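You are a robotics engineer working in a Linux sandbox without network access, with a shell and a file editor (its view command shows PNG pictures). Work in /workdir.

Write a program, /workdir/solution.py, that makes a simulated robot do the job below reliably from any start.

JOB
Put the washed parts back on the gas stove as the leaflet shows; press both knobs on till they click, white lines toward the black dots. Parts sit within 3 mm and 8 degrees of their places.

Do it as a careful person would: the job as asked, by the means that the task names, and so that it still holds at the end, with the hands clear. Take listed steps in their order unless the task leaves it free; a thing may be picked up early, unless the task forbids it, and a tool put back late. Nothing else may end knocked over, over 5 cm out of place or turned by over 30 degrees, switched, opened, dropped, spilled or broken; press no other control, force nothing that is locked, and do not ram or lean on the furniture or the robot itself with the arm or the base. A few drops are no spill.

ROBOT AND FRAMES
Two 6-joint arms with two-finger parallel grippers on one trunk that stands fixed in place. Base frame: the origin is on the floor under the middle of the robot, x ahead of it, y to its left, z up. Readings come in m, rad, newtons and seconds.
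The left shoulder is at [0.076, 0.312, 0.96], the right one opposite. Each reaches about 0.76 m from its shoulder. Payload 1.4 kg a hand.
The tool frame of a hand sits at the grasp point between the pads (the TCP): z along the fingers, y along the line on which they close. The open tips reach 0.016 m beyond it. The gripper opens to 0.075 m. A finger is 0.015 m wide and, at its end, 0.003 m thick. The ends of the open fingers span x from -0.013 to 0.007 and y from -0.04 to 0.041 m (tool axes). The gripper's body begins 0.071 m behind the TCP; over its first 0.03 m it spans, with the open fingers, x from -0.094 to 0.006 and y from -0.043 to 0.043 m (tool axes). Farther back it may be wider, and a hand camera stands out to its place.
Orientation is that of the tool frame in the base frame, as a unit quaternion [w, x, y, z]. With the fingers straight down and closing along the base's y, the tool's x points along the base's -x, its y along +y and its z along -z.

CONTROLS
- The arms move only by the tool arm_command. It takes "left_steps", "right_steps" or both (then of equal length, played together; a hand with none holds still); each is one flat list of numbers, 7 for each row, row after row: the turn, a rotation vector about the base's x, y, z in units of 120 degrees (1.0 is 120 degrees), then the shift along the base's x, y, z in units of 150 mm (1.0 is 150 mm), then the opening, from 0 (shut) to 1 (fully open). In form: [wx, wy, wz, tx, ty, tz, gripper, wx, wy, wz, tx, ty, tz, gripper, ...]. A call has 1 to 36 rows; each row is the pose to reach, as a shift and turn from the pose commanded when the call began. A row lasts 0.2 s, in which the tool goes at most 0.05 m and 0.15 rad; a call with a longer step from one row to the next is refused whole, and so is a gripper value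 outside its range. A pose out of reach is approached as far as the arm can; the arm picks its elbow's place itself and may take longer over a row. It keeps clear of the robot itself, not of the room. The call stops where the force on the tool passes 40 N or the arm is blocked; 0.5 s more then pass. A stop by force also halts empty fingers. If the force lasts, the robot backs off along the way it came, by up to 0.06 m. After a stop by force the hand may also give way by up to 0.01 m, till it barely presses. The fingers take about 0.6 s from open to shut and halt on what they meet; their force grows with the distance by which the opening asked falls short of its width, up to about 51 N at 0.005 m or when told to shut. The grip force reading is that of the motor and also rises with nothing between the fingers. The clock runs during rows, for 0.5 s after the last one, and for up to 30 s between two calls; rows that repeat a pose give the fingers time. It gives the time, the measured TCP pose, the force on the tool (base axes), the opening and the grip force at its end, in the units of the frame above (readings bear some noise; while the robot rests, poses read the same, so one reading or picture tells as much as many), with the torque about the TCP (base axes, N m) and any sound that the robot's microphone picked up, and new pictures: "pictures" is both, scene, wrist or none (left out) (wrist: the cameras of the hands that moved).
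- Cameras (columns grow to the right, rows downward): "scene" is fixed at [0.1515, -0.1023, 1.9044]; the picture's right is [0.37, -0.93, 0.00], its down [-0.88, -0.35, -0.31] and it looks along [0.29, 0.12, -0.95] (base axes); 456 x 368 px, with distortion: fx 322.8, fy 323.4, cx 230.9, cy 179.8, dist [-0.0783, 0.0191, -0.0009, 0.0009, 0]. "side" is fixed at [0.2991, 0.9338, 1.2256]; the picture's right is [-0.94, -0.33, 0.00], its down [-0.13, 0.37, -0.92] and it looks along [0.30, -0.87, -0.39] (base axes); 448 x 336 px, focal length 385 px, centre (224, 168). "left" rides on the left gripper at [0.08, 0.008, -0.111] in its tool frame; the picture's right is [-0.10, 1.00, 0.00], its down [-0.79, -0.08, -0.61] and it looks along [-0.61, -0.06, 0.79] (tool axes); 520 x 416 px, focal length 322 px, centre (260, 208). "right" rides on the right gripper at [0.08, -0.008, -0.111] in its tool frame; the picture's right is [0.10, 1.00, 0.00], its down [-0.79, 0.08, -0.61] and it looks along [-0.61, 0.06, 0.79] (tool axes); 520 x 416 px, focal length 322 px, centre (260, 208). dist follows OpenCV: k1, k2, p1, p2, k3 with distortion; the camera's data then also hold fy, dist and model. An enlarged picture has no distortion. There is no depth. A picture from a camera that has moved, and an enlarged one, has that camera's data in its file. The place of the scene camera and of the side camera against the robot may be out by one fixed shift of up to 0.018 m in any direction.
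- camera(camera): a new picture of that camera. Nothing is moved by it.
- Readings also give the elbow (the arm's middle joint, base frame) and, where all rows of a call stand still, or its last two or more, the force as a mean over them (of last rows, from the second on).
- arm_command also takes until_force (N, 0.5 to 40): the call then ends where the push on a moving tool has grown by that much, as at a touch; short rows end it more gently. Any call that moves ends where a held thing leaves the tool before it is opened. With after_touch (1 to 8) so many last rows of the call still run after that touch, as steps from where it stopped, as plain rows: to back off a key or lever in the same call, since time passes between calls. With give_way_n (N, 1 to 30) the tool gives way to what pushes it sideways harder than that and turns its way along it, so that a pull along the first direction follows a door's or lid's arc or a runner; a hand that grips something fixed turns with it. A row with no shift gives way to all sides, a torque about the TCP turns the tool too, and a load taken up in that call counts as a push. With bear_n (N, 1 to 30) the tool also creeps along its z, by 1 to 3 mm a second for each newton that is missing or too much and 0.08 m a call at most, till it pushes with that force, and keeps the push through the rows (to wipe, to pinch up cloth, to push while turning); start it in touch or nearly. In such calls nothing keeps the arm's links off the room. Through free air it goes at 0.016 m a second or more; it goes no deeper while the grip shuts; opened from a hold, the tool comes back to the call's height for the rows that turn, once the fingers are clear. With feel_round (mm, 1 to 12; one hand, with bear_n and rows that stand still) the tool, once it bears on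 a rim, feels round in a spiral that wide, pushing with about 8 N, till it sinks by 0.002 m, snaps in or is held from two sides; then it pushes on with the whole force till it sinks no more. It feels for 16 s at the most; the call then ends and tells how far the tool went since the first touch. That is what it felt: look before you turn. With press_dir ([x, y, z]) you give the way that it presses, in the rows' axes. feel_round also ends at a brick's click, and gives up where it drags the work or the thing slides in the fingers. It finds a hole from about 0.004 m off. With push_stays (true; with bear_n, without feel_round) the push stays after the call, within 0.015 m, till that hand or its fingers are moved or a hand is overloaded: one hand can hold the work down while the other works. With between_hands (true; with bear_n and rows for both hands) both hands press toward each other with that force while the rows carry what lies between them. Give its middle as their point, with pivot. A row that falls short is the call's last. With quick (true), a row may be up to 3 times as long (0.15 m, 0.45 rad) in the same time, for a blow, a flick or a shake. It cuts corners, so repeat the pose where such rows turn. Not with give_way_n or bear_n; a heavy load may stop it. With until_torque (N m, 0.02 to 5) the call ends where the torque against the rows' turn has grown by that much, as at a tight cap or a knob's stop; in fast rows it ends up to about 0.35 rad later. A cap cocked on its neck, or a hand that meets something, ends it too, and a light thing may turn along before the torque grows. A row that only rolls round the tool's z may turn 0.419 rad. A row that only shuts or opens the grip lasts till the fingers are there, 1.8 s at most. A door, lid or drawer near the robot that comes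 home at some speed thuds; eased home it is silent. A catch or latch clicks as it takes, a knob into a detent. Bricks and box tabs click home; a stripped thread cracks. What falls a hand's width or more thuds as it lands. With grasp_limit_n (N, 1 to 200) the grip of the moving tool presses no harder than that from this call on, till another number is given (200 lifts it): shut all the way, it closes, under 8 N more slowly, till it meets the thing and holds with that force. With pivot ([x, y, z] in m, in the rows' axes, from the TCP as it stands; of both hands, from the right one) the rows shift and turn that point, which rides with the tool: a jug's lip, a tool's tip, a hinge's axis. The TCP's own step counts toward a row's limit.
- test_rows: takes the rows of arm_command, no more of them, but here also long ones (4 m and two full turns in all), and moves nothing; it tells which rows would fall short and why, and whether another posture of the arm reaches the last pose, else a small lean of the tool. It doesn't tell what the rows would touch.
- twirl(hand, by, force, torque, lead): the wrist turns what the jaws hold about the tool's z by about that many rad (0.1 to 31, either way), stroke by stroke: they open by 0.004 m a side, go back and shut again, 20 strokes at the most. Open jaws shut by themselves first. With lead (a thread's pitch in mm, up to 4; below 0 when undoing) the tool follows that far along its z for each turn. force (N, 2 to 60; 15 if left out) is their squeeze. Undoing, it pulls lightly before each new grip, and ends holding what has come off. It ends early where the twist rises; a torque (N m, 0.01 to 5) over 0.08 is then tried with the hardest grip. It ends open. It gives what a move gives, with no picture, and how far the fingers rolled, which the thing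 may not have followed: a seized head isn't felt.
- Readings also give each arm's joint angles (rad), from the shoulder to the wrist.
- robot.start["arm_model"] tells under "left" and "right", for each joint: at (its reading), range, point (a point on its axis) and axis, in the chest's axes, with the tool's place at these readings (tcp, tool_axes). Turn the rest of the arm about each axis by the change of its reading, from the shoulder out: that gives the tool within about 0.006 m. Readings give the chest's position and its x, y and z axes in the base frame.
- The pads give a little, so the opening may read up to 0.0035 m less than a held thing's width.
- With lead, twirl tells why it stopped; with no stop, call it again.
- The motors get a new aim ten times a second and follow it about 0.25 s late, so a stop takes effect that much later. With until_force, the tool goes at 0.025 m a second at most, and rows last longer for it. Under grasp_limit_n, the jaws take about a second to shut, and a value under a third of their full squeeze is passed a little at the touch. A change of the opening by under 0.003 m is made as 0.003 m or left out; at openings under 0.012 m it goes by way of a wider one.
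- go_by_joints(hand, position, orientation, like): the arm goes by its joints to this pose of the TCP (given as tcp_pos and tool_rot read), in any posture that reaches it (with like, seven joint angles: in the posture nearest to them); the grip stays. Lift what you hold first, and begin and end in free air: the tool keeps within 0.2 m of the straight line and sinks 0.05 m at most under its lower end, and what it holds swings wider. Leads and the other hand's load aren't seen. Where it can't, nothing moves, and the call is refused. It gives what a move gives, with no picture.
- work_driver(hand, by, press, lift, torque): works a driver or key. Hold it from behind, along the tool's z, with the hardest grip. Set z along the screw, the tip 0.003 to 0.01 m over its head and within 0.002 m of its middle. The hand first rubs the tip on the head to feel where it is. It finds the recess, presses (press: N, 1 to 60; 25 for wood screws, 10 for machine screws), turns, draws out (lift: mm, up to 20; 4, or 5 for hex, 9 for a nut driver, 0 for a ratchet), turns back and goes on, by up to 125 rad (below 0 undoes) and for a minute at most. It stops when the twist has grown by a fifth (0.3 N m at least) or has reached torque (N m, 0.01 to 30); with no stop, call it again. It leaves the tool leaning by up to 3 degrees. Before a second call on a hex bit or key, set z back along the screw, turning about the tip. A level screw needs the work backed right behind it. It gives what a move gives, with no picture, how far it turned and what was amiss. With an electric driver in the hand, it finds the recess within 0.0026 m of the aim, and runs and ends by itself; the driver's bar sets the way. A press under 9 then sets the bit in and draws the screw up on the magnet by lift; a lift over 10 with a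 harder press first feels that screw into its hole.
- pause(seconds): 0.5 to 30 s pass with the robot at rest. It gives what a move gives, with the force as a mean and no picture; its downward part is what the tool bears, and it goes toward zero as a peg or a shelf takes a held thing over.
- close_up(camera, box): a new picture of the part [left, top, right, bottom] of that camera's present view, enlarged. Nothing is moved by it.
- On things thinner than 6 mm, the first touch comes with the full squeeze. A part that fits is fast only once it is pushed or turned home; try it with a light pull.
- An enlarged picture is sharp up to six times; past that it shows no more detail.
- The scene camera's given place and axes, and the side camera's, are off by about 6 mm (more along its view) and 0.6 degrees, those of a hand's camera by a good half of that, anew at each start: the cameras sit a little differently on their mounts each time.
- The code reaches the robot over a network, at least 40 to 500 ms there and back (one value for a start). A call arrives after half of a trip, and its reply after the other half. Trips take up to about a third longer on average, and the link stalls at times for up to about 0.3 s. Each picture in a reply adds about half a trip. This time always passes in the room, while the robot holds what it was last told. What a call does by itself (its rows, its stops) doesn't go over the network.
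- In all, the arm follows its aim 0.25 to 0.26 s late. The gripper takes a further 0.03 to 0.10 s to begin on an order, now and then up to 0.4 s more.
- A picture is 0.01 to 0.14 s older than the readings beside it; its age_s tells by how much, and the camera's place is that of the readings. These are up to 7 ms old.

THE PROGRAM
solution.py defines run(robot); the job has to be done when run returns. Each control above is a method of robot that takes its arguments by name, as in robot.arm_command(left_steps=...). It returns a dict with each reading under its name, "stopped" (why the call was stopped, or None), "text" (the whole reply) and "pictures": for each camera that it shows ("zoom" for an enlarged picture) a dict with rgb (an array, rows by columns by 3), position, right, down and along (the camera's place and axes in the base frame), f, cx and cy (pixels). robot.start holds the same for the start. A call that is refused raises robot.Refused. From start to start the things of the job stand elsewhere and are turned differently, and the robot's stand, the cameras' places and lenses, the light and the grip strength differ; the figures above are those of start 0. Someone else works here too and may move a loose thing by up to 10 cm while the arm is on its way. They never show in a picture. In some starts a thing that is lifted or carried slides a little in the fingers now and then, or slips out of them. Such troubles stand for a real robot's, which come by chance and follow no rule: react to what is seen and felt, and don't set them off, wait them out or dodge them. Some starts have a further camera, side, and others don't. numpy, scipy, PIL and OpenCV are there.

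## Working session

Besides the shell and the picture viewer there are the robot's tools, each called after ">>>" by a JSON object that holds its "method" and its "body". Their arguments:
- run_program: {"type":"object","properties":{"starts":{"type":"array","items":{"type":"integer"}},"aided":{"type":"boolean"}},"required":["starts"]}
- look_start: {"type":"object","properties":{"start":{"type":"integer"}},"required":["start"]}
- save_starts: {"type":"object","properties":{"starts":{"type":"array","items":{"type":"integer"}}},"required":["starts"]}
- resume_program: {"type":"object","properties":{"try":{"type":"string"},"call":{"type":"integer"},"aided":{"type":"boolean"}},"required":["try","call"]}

Start 0 reads:
t: 0.0
left_tcp_pos: [0.2542, 0.4711, 1.0152]
left_tool_rot: [0.0, -0.004, 1.0, 0.004]
left_contact_force: [1.1, 0.3, 0.0]
left_moment: [0.02, 0.0, -0.02]
left_grip_width: 0.075
left_gripper_force: 0.0
left_joint angles: [-0.62, 0.084, 0.0, 1.599, 1.454, 1.578, -0.611]
left_elbow: [0.094, 0.3241, 1.2229]
right_tcp_pos: [0.2682, -0.4548, 0.9917]
right_tool_rot: [-0.001, 0.003, 1.0, -0.006]
right_contact_force: [0.6, 0.2, 0.3]
right_moment: [-0.03, -0.01, 0.03]
right_grip_width: 0.075
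right_gripper_force: 0.0
right_joint angles: [-0.546, 0.087, 0.0, 1.688, 1.361, 1.581, -0.539]
right_elbow: [0.0971, -0.322, 1.223]
chest position: [0.0001, -0.0002, 0.9599]
chest axes: [[1.0, 0.0, 0.0], [0.0, 1.0, 0.0], [0.0, 0.0, 1.0]]
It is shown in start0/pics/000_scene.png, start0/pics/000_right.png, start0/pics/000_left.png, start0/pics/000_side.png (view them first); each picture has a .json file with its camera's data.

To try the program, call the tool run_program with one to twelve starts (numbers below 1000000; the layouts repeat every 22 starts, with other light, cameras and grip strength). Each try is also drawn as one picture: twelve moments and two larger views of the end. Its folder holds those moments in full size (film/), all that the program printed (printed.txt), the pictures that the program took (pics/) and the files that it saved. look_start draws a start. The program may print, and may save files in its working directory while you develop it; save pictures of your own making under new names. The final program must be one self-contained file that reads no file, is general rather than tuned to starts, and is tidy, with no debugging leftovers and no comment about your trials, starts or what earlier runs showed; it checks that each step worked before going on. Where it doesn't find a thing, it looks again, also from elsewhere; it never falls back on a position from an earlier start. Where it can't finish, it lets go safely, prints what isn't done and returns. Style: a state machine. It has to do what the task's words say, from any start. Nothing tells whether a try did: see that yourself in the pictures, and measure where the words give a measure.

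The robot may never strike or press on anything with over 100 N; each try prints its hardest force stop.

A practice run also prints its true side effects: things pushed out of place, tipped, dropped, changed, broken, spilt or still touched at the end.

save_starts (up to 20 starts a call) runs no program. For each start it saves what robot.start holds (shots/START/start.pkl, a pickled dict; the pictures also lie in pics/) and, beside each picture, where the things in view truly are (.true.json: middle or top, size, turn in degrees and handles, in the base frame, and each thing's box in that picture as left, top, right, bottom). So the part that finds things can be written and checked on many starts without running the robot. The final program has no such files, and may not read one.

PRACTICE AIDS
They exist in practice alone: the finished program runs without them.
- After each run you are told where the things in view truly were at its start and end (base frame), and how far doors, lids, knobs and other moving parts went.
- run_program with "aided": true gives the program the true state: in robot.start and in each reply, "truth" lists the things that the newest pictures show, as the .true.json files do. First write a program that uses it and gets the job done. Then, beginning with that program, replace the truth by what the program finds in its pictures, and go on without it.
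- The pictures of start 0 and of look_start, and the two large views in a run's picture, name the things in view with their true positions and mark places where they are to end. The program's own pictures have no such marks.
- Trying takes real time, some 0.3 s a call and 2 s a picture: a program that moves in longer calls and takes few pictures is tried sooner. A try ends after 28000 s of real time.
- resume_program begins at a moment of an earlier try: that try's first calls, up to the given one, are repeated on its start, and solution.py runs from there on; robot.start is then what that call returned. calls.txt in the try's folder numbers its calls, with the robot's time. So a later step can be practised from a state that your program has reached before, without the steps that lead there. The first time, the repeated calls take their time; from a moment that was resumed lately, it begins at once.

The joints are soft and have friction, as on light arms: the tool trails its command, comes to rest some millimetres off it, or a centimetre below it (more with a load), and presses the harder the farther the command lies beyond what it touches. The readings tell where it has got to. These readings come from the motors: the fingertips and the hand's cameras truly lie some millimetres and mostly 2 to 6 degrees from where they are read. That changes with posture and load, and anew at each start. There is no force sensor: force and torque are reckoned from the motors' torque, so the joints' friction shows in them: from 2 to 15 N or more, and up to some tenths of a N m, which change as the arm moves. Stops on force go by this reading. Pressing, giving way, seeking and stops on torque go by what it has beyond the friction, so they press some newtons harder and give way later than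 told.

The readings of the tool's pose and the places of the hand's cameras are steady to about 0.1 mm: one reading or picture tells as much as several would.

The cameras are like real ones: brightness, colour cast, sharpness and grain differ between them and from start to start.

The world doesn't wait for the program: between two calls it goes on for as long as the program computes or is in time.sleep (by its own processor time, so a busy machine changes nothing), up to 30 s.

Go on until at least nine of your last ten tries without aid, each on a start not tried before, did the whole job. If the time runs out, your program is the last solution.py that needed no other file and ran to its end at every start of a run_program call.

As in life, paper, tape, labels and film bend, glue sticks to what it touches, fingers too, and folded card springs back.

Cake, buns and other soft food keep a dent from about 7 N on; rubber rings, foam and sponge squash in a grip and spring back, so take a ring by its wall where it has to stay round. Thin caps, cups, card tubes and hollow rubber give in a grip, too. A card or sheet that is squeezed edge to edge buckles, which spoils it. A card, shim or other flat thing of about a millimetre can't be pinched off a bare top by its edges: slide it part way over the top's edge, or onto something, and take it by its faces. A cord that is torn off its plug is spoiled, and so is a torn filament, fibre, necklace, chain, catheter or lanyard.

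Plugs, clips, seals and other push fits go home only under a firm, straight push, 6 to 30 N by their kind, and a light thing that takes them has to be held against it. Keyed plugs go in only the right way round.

```bash
cd /workdir; ls -laR . | head -60; nproc; free -g; python3 -c "import cv2, numpy, scipy; print(cv2.__version__, numpy.__version__, scipy.__version__)"; pip list 2>/dev/null
```

```text
.:
total 16
drwxr-xr-x  4 agent agent 4096 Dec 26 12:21 .
drwxr-xr-x 22 root  root  4096 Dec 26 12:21 ..
drwxr-xr-x  2 agent agent 4096 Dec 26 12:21 pics
drwxr-xr-x  3 agent agent 4096 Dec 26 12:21 start0

./pics:
total 8
drwxr-xr-x 2 agent agent 4096 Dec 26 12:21 .
drwxr-xr-x 4 agent agent 4096 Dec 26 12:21 ..

./start0:
total 12
drwxr-xr-x 3 agent agent 4096 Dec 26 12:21 .
drwxr-xr-x 4 agent agent 4096 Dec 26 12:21 ..
drwxr-xr-x 2 agent agent 4096 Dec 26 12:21 pics

./start0/pics:
total 1132
drwxr-xr-x 2 agent agent   4096 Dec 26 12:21 .
drwxr-xr-x 3 agent agent   4096 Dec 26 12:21 ..
-rw-r--r-- 1 agent agent    197 Jan  1  1970 000_left.json
-rw-r--r-- 1 agent agent 275932 Jan  1  1970 000_left.png
-rw-r--r-- 1 agent agent    200 Jan  1  1970 000_right.json
-rw-r--r-- 1 agent agent 313898 Jan  1  1970 000_right.png
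-rw-r--r-- 1 agent agent    275 Jan  1  1970 000_scene.json
-rw-r--r-- 1 agent agent 286650 Jan  1  1970 000_scene.png
-rw-r--r-- 1 agent agent    199 Jan  1  1970 000_side.json
-rw-r--r-- 1 agent agent 250459 Jan  1  1970 000_side.png
2
               total        used        free      shared  buff/cache   available
Mem:               3           0           3           0           0           3
Swap:              0           0           0
4.12.0 2.3.5 1.16.1
```

View /workdir/start0/pics/000_scene.png

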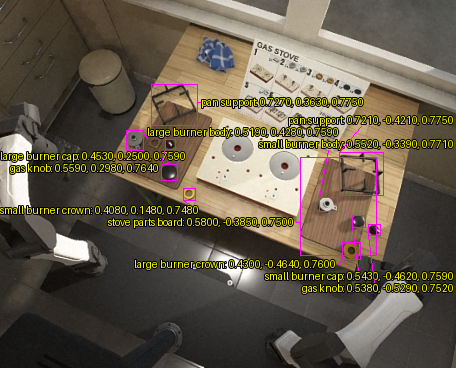

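View /workdir/start0/pics/000_right.png

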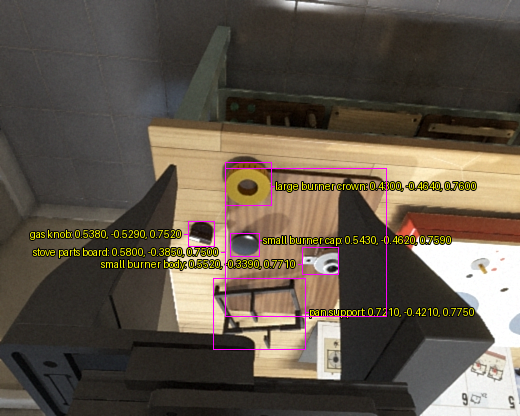

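View /workdir/start0/pics/000_left.png

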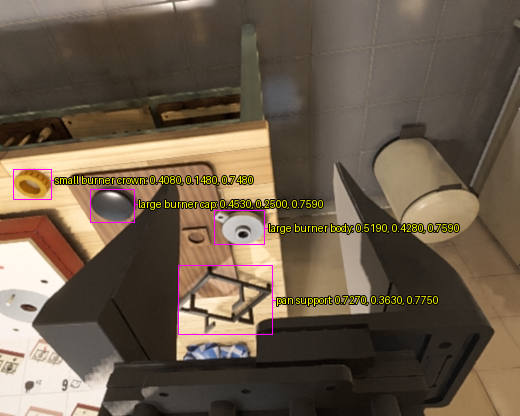

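View /workdir/start0/pics/000_side.png

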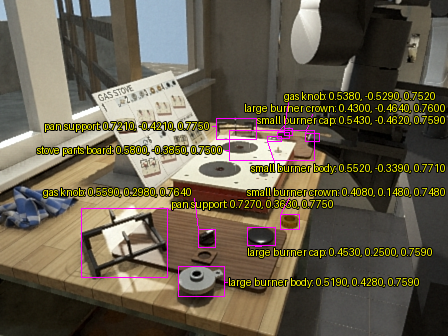

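>>> {"method": "save_starts", "body": {"starts": [0,1,2,3,4,5,6,7,8,9,10,11,12,13,14,15,16,17,18,19]}}

```text
shots/0: start.pkl, pics/000_scene.true.json, pics/000_right.true.json, pics/000_left.true.json, pics/000_side.true.json
shots/1: start.pkl, pics/000_scene.true.json, pics/000_right.true.json, pics/000_left.true.json, pics/000_side.true.json
shots/2: start.pkl, pics/000_scene.true.json, pics/000_right.true.json, pics/000_left.true.json, pics/000_side.true.json
shots/3: start.pkl, pics/000_scene.true.json, pics/000_right.true.json, pics/000_left.true.json, pics/000_side.true.json
shots/4: start.pkl, pics/000_scene.true.json, pics/000_right.true.json, pics/000_left.true.json, pics/000_side.true.json
shots/5: start.pkl, pics/000_scene.true.json, pics/000_right.true.json, pics/000_left.true.json, pics/000_side.true.json
shots/6: start.pkl, pics/000_scene.true.json, pics/000_right.true.json, pics/000_left.true.json, pics/000_side.true.json
shots/7: start.pkl, pics/000_scene.true.json, pics/000_right.true.json, pics/000_left.true.json, pics/000_side.true.json
shots/8: start.pkl, pics/000_scene.true.json, pics/000_right.true.json, pics/000_left.true.json, pics/000_side.true.json
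shots/9: start.pkl, pics/000_scene.true.json, pics/000_right.true.json, pics/000_left.true.json, pics/000_side.true.json
shots/10: start.pkl, pics/000_scene.true.json, pics/000_right.true.json, pics/000_left.true.json, pics/000_side.true.json
shots/11: start.pkl, pics/000_scene.true.json, pics/000_right.true.json, pics/000_left.true.json, pics/000_side.true.json
shots/12: start.pkl, pics/000_scene.true.json, pics/000_right.true.json, pics/000_left.true.json, pics/000_side.true.json
shots/13: start.pkl, pics/000_scene.true.json, pics/000_right.true.json, pics/000_left.true.json, pics/000_side.true.json
shots/14: start.pkl, pics/000_scene.true.json, pics/000_right.true.json, pics/000_left.true.json, pics/000_side.true.json
shots/15: start.pkl, pics/000_scene.true.json, pics/000_right.true.json, pics/000_left.true.json, pics/000_side.true.json
shots/16: start.pkl, pics/000_scene.true.json, pics/000_right.true.json, pics/000_left.true.json, pics/000_side.true.json
shots/17: start.pkl, pics/000_scene.true.json, pics/000_right.true.json, pics/000_left.true.json, pics/000_side.true.json
shots/18: start.pkl, pics/000_scene.true.json, pics/000_right.true.json, pics/000_left.true.json, pics/000_side.true.json
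shots/19: start.pkl, pics/000_scene.true.json, pics/000_right.true.json, pics/000_left.true.json, pics/000_side.true.json
```

```bash
cd /workdir; cat start0/pics/*.json; ls -R shots | head -50
```

```text
{"position": [0.1735, 0.4775, 1.1257], "right": [0.089, 0.996, 0.0086], "down": [0.7876, -0.0756, 0.6115], "along": [0.6097, -0.0477, -0.7912], "f": 322.4, "cx": 260.0, "cy": 208.0, "age_s": 0.051}{"position": [0.1873, -0.4615, 1.1026], "right": [-0.0922, 0.9957, -0.0122], "down": [0.7884, 0.0804, 0.6098], "along": [0.6082, 0.0466, -0.7924], "f": 322.4, "cx": 260.0, "cy": 208.0, "age_s": 0.052}{"position": [0.1515, -0.1023, 1.9044], "right": [0.37, -0.929, 0.0], "down": [-0.8823, -0.3514, -0.3133], "along": [0.2911, 0.1159, -0.9496], "f": 322.8, "cx": 230.9, "cy": 179.8, "fy": 323.4, "dist": [-0.0783, 0.0191, -0.0009, 0.0009, 0], "model": "radial", "age_s": 0.043}{"position": [0.2991, 0.9338, 1.2256], "right": [-0.9439, -0.3303, 0.0], "down": [-0.1304, 0.3725, -0.9188], "along": [0.3035, -0.8673, -0.3946], "f": 384.6, "cx": 224.0, "cy": 168.0, "age_s": 0.053}shots:
0
1
10
11
12
13
14
15
16
17
18
19
2
3
4
5
6
7
8
9

shots/0:
pics
start.pkl

shots/0/pics:
000_left.json
000_left.png
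000_left.true.json
000_right.json
000_right.png
000_right.true.json
000_scene.json
000_scene.png
000_scene.true.json
000_side.json
000_side.png
000_side.true.json

shots/1:
pics
start.pkl

shots/1/pics:
000_left.json
000_left.png
000_left.true.json
000_right.json
000_right.png
```

>>> {"method": "save_starts", "body": {"starts": [20,21,22,23,24,25,26,27,28,29,30,31,32,33,34,35,36,37,38,39]}}

```text
shots/20: start.pkl, pics/000_scene.true.json, pics/000_right.true.json, pics/000_left.true.json, pics/000_side.true.json
shots/21: start.pkl, pics/000_scene.true.json, pics/000_right.true.json, pics/000_left.true.json, pics/000_side.true.json
shots/22: start.pkl, pics/000_scene.true.json, pics/000_right.true.json, pics/000_left.true.json, pics/000_side.true.json
shots/23: start.pkl, pics/000_scene.true.json, pics/000_right.true.json, pics/000_left.true.json, pics/000_side.true.json
shots/24: start.pkl, pics/000_scene.true.json, pics/000_right.true.json, pics/000_left.true.json, pics/000_side.true.json
shots/25: start.pkl, pics/000_scene.true.json, pics/000_right.true.json, pics/000_left.true.json, pics/000_side.true.json
shots/26: start.pkl, pics/000_scene.true.json, pics/000_right.true.json, pics/000_left.true.json, pics/000_side.true.json
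shots/27: start.pkl, pics/000_scene.true.json, pics/000_right.true.json, pics/000_left.true.json, pics/000_side.true.json
shots/28: start.pkl, pics/000_scene.true.json, pics/000_right.true.json, pics/000_left.true.json, pics/000_side.true.json
shots/29: start.pkl, pics/000_scene.true.json, pics/000_right.true.json, pics/000_left.true.json, pics/000_side.true.json
shots/30: start.pkl, pics/000_scene.true.json, pics/000_right.true.json, pics/000_left.true.json, pics/000_side.true.json
shots/31: start.pkl, pics/000_scene.true.json, pics/000_right.true.json, pics/000_left.true.json, pics/000_side.true.json
shots/32: start.pkl, pics/000_scene.true.json, pics/000_right.true.json, pics/000_left.true.json, pics/000_side.true.json
shots/33: start.pkl, pics/000_scene.true.json, pics/000_right.true.json, pics/000_left.true.json, pics/000_side.true.json
shots/34: start.pkl, pics/000_scene.true.json, pics/000_right.true.json, pics/000_left.true.json, pics/000_side.true.json
shots/35: start.pkl, pics/000_scene.true.json, pics/000_right.true.json, pics/000_left.true.json, pics/000_side.true.json
shots/36: start.pkl, pics/000_scene.true.json, pics/000_right.true.json, pics/000_left.true.json, pics/000_side.true.json
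shots/37: start.pkl, pics/000_scene.true.json, pics/000_right.true.json, pics/000_left.true.json, pics/000_side.true.json
shots/38: start.pkl, pics/000_scene.true.json, pics/000_right.true.json, pics/000_left.true.json, pics/000_side.true.json
shots/39: start.pkl, pics/000_scene.true.json, pics/000_right.true.json, pics/000_left.true.json, pics/000_side.true.json
```

```bash
cd /workdir; cat shots/0/pics/000_scene.true.json; echo; python3 -c "
import pickle
s=pickle.load(open('shots/0/start.pkl','rb'))
for k,v in s.items():
    if k=='pictures':
        for c,p in v.items(): print(c,{a:(b.shape if a=='rgb' else b) for a,b in p.items()})
    else: print(k,':',v)
"
```

```text
{"time_s": 0.0, "things": [{"name": "large burner body", "centre": [0.519, 0.428, 0.759], "size": [0.066, 0.083, 0.039], "yaw": -44.0, "tilt": 0, "foot_top_z": [0.74, 0.779], "box": [126, 130, 143, 150]}, {"name": "large burner crown", "centre": [0.43, -0.464, 0.76], "size": [0.058, 0.058, 0.016], "yaw": 14.0, "tilt": 0, "foot_top_z": [0.752, 0.768], "box": [342, 242, 360, 259]}, {"name": "large burner cap", "centre": [0.453, 0.25, 0.759], "size": [0.06, 0.06, 0.014], "yaw": -91.0, "tilt": 0, "foot_top_z": [0.752, 0.766], "box": [161, 164, 177, 180]}, {"name": "pan support", "centre": [0.727, 0.363, 0.775], "size": [0.146, 0.146, 0.058], "yaw": 138.0, "tilt": 5, "foot_top_z": [0.74, 0.811], "box": [151, 84, 197, 125]}, {"name": "small burner body", "centre": [0.552, -0.339, 0.771], "size": [0.05, 0.067, 0.039], "yaw": 0.0, "tilt": 0, "foot_top_z": [0.752, 0.791], "box": [319, 197, 337, 211]}, {"name": "small burner crown", "centre": [0.408, 0.148, 0.748], "size": [0.042, 0.042, 0.016], "yaw": 69.0, "tilt": 0, "foot_top_z": [0.74, 0.756], "box": [183, 188, 195, 200]}, {"name": "small burner cap", "centre":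 [0.543, -0.462, 0.759], "size": [0.044, 0.044, 0.014], "yaw": -91.0, "tilt": 0, "foot_top_z": [0.752, 0.766], "box": [352, 215, 365, 227]}, {"name": "pan support", "centre": [0.721, -0.421, 0.775], "size": [0.146, 0.146, 0.058], "yaw": -72.0, "tilt": 4, "foot_top_z": [0.74, 0.811], "box": [339, 152, 383, 195]}, {"name": "gas knob", "centre": [0.559, 0.298, 0.764], "size": [0.036, 0.036, 0.024], "yaw": 149.0, "tilt": 0, "foot_top_z": [0.752, 0.776], "box": [165, 139, 175, 149]}, {"name": "gas knob", "centre": [0.538, -0.529, 0.752], "size": [0.036, 0.036, 0.024], "yaw": 161.0, "tilt": 0, "foot_top_z": [0.74, 0.764], "box": [368, 224, 380, 235]}, {"name": "stove parts board", "centre": [0.58, -0.385, 0.75], "size": [0.21, 0.33, 0.02], "yaw": -90.0, "tilt": 0, "foot_top_z": [0.74, 0.76], "box": [300, 157, 376, 255]}]}
stopped : None
text : t: 0.0
left_tcp_pos: [0.2542, 0.4711, 1.0152]
left_tool_rot: [0.0, -0.004, 1.0, 0.004]
left_contact_force: [1.1, 0.3, 0.0]
left_moment: [0.02, 0.0, -0.02]
left_grip_width: 0.075
left_gripper_force: 0.0
left_joint angles: [-0.62, 0.084, 0.0, 1.599, 1.454, 1.578, -0.611]
left_elbow: [0.094, 0.3241, 1.2229]
right_tcp_pos: [0.2682, -0.4548, 0.9917]
right_tool_rot: [-0.001, 0.003, 1.0, -0.006]
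right_contact_force: [0.6, 0.2, 0.3]
right_moment: [-0.03, -0.01, 0.03]
right_grip_width: 0.075
right_gripper_force: 0.0
right_joint angles: [-0.546, 0.087, 0.0, 1.688, 1.361, 1.581, -0.539]
right_elbow: [0.0971, -0.322, 1.223]
chest position: [0.0001, -0.0002, 0.9599]
chest axes: [[1.0, 0.0, 0.0], [0.0, 1.0, 0.0], [0.0, 0.0, 1.0]]
t : 0.0
left_tcp_pos : [0.2542, 0.4711, 1.0152]
left_tool_rot : [0.0, -0.004, 1.0, 0.004]
left_contact_force : [1.1, 0.3, 0.0]
left_moment : [0.02, 0.0, -0.02]
left_grip_width : 0.075
left_gripper_force : 0.0
left_joint angles : [-0.62, 0.084, 0.0, 1.599, 1.454, 1.578, -0.611]
left_elbow : [0.094, 0.3241, 1.2229]
right_tcp_pos : [0.2682, -0.4548, 0.9917]
right_tool_rot : [-0.001, 0.003, 1.0, -0.006]
right_contact_force : [0.6, 0.2, 0.3]
right_moment : [-0.03, -0.01, 0.03]
right_grip_width : 0.075
right_gripper_force : 0.0
right_joint angles : [-0.546, 0.087, 0.0, 1.688, 1.361, 1.581, -0.539]
right_elbow : [0.0971, -0.322, 1.223]
chest position : [0.0001, -0.0002, 0.9599]
chest axes : [[1.0, 0.0, 0.0], [0.0, 1.0, 0.0], [0.0, 0.0, 1.0]]
scene {'position': array([ 0.1515, -0.1023,  1.9044]), 'right': array([ 0.37 , -0.929,  0.   ]), 'down': array([-0.8823, -0.3514, -0.3133]), 'along': array([ 0.2911,  0.1159, -0.9496]), 'f': 322.8, 'cx': 230.9, 'cy': 179.8, 'fy': 323.4, 'dist': array([-0.0783,  0.0191, -0.0009,  0.0009,  0.    ]), 'model': 'radial', 'age_s': 0.043, 'rgb': (368, 456, 3)}
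right {'position': array([ 0.1873, -0.4615,  1.1026]), 'right': array([-0.0922,  0.9957, -0.0122]), 'down': array([0.7884, 0.0804, 0.6098]), 'along': array([ 0.6082,  0.0466, -0.7924]), 'f': 322.4, 'cx': 260.0, 'cy': 208.0, 'age_s': 0.052, 'rgb': (416, 520, 3)}
left {'position': array([0.1735, 0.4775, 1.1257]), 'right': array([0.089 , 0.996 , 0.0086]), 'down': array([ 0.7876, -0.0756,  0.6115]), 'along': array([ 0.6097, -0.0477, -0.7912]), 'f': 322.4, 'cx': 260.0, 'cy': 208.0, 'age_s': 0.051, 'rgb': (416, 520, 3)}
side {'position': array([0.2991, 0.9338, 1.2256]), 'right': array([-0.9439, -0.3303,  0.    ]), 'down': array([-0.1304,  0.3725, -0.9188]), 'along': array([ 0.3035, -0.8673, -0.3946]), 'f': 384.6, 'cx': 224.0, 'cy': 168.0, 'age_s': 0.053, 'rgb': (336, 448, 3)}
arm_model : {'left': {'at': [-0.61907, 0.08378, 0.0, 1.5989, 1.45386, 1.57848, -0.61104], 'range': [[-2.58309, 3.01942], [-1.53589, 2.05949], [0.0, 0.0], [0.03491, 3.05433], [-1.53589, 1.53589], [0.03491, 3.10669], [-2.05949, 2.05949]], 'point': [[0.06, 0.3, -0.0409], [0.0763, 0.3116, 0.0], [0.0763, 0.3116, 0.0], [0.0943, 0.3244, 0.2631], [0.298, 0.4696, 0.2953], [0.3305, 0.4927, 0.2215], [0.2983, 0.4701, 0.186]], 'axis': [[0.0, 0.0, -1.0], [-0.5803, 0.8144, 0.0], [0.0, 0.0, 0.0], [-0.5803, 0.8144, 0.0], [-0.5803, 0.8144, 0.0], [0.8144, 0.5803, 0.005], [0.0003, -0.0091, 1.0]], 'slides': [False, False, False, False, False, False, False], 'tcp': [0.2543, 0.471, 0.0551], 'tool_axes': [[-1.0, -0.0081, 0.0002], [-0.0081, 0.9999, 0.0091], [-0.0003, 0.0091, -1.0]]}, 'right': {'at': [-0.54559, 0.08692, 0.0, 1.68861, 1.36188, 1.58179, -0.53983], 'range': [[-2.58309, 3.01942], [-1.53589, 2.05949], [0.0, 0.0], [0.03491, 3.05433], [-1.53589, 1.53589], [0.03491, 3.10669], [-2.05949, 2.05949]], 'point': [[0.06, -0.3, -0.0409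], [0.0771, -0.3104, 0.0], [0.0771, -0.3104, 0.0], [0.0967, -0.3222, 0.263], [0.3122, -0.4531, 0.272], [0.3462, -0.4737, 0.1981], [0.3124, -0.4536, 0.1627]], 'axis': [[0.0, 0.0, 1.0], [0.5189, 0.8548, 0.0], [0.0, 0.0, 0.0], [0.5189, 0.8548, 0.0], [0.5189, 0.8548, 0.0], [-0.8548, 0.5189, -0.0042], [-0.0021, -0.0116, -0.9999]], 'slides': [False, False, False, False, False, False, False], 'tcp': [0.2681, -0.4549, 0.0318], 'tool_axes': [[-1.0, 0.0058, 0.002], [0.0057, 0.9999, -0.0116], [-0.0021, -0.0116, -0.9999]]}}
```

```bash
cd /workdir; mkdir -p tools view; cat > tools/mont.py <<'E'
import sys, cv2, numpy as np
def mont(files, cols, scale=1.0, out='view/m.png', labels=None):
    ims=[cv2.imread(f) if isinstance(f,str) else f for f in files]
    ims=[cv2.resize(i,None,fx=scale,fy=scale,interpolation=cv2.INTER_CUBIC if scale>1 else cv2.INTER_AREA) for i in ims]
    h=max(i.shape[0] for i in ims); w=max(i.shape[1] for i in ims)
    rows=(len(ims)+cols-1)//cols
    M=np.zeros((rows*h,cols*w,3),np.uint8)
    for k,i in enumerate(ims):
        r,c=divmod(k,cols)
        M[r*h:r*h+i.shape[0],c*w:c*w+i.shape[1]]=i
        lab = labels[k] if labels else (files[k].replace('/pics','').replace('.png','')[-24:] if isinstance(files[k],str) else '')
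        cv2.putText(M,lab,(c*w+3,r*h+14),cv2.FONT_HERSHEY_SIMPLEX,0.45,(0,255,0),1)
    cv2.imwrite(out,M)
if __name__=='__main__':
    mont(sys.argv[4:],int(sys.argv[2]),float(sys.argv[3]),sys.argv[1])
E
python3 tools/mont.py view/m.png 2 2 shots/0/pics/000_{scene,side,left,right}.png
python3 tools/mont.py view/m2.png 4 1 shots/{1,2,3,4,5,6,7,8,9,10,11,12}/pics/000_scene.png
```

```text
(no output)
```

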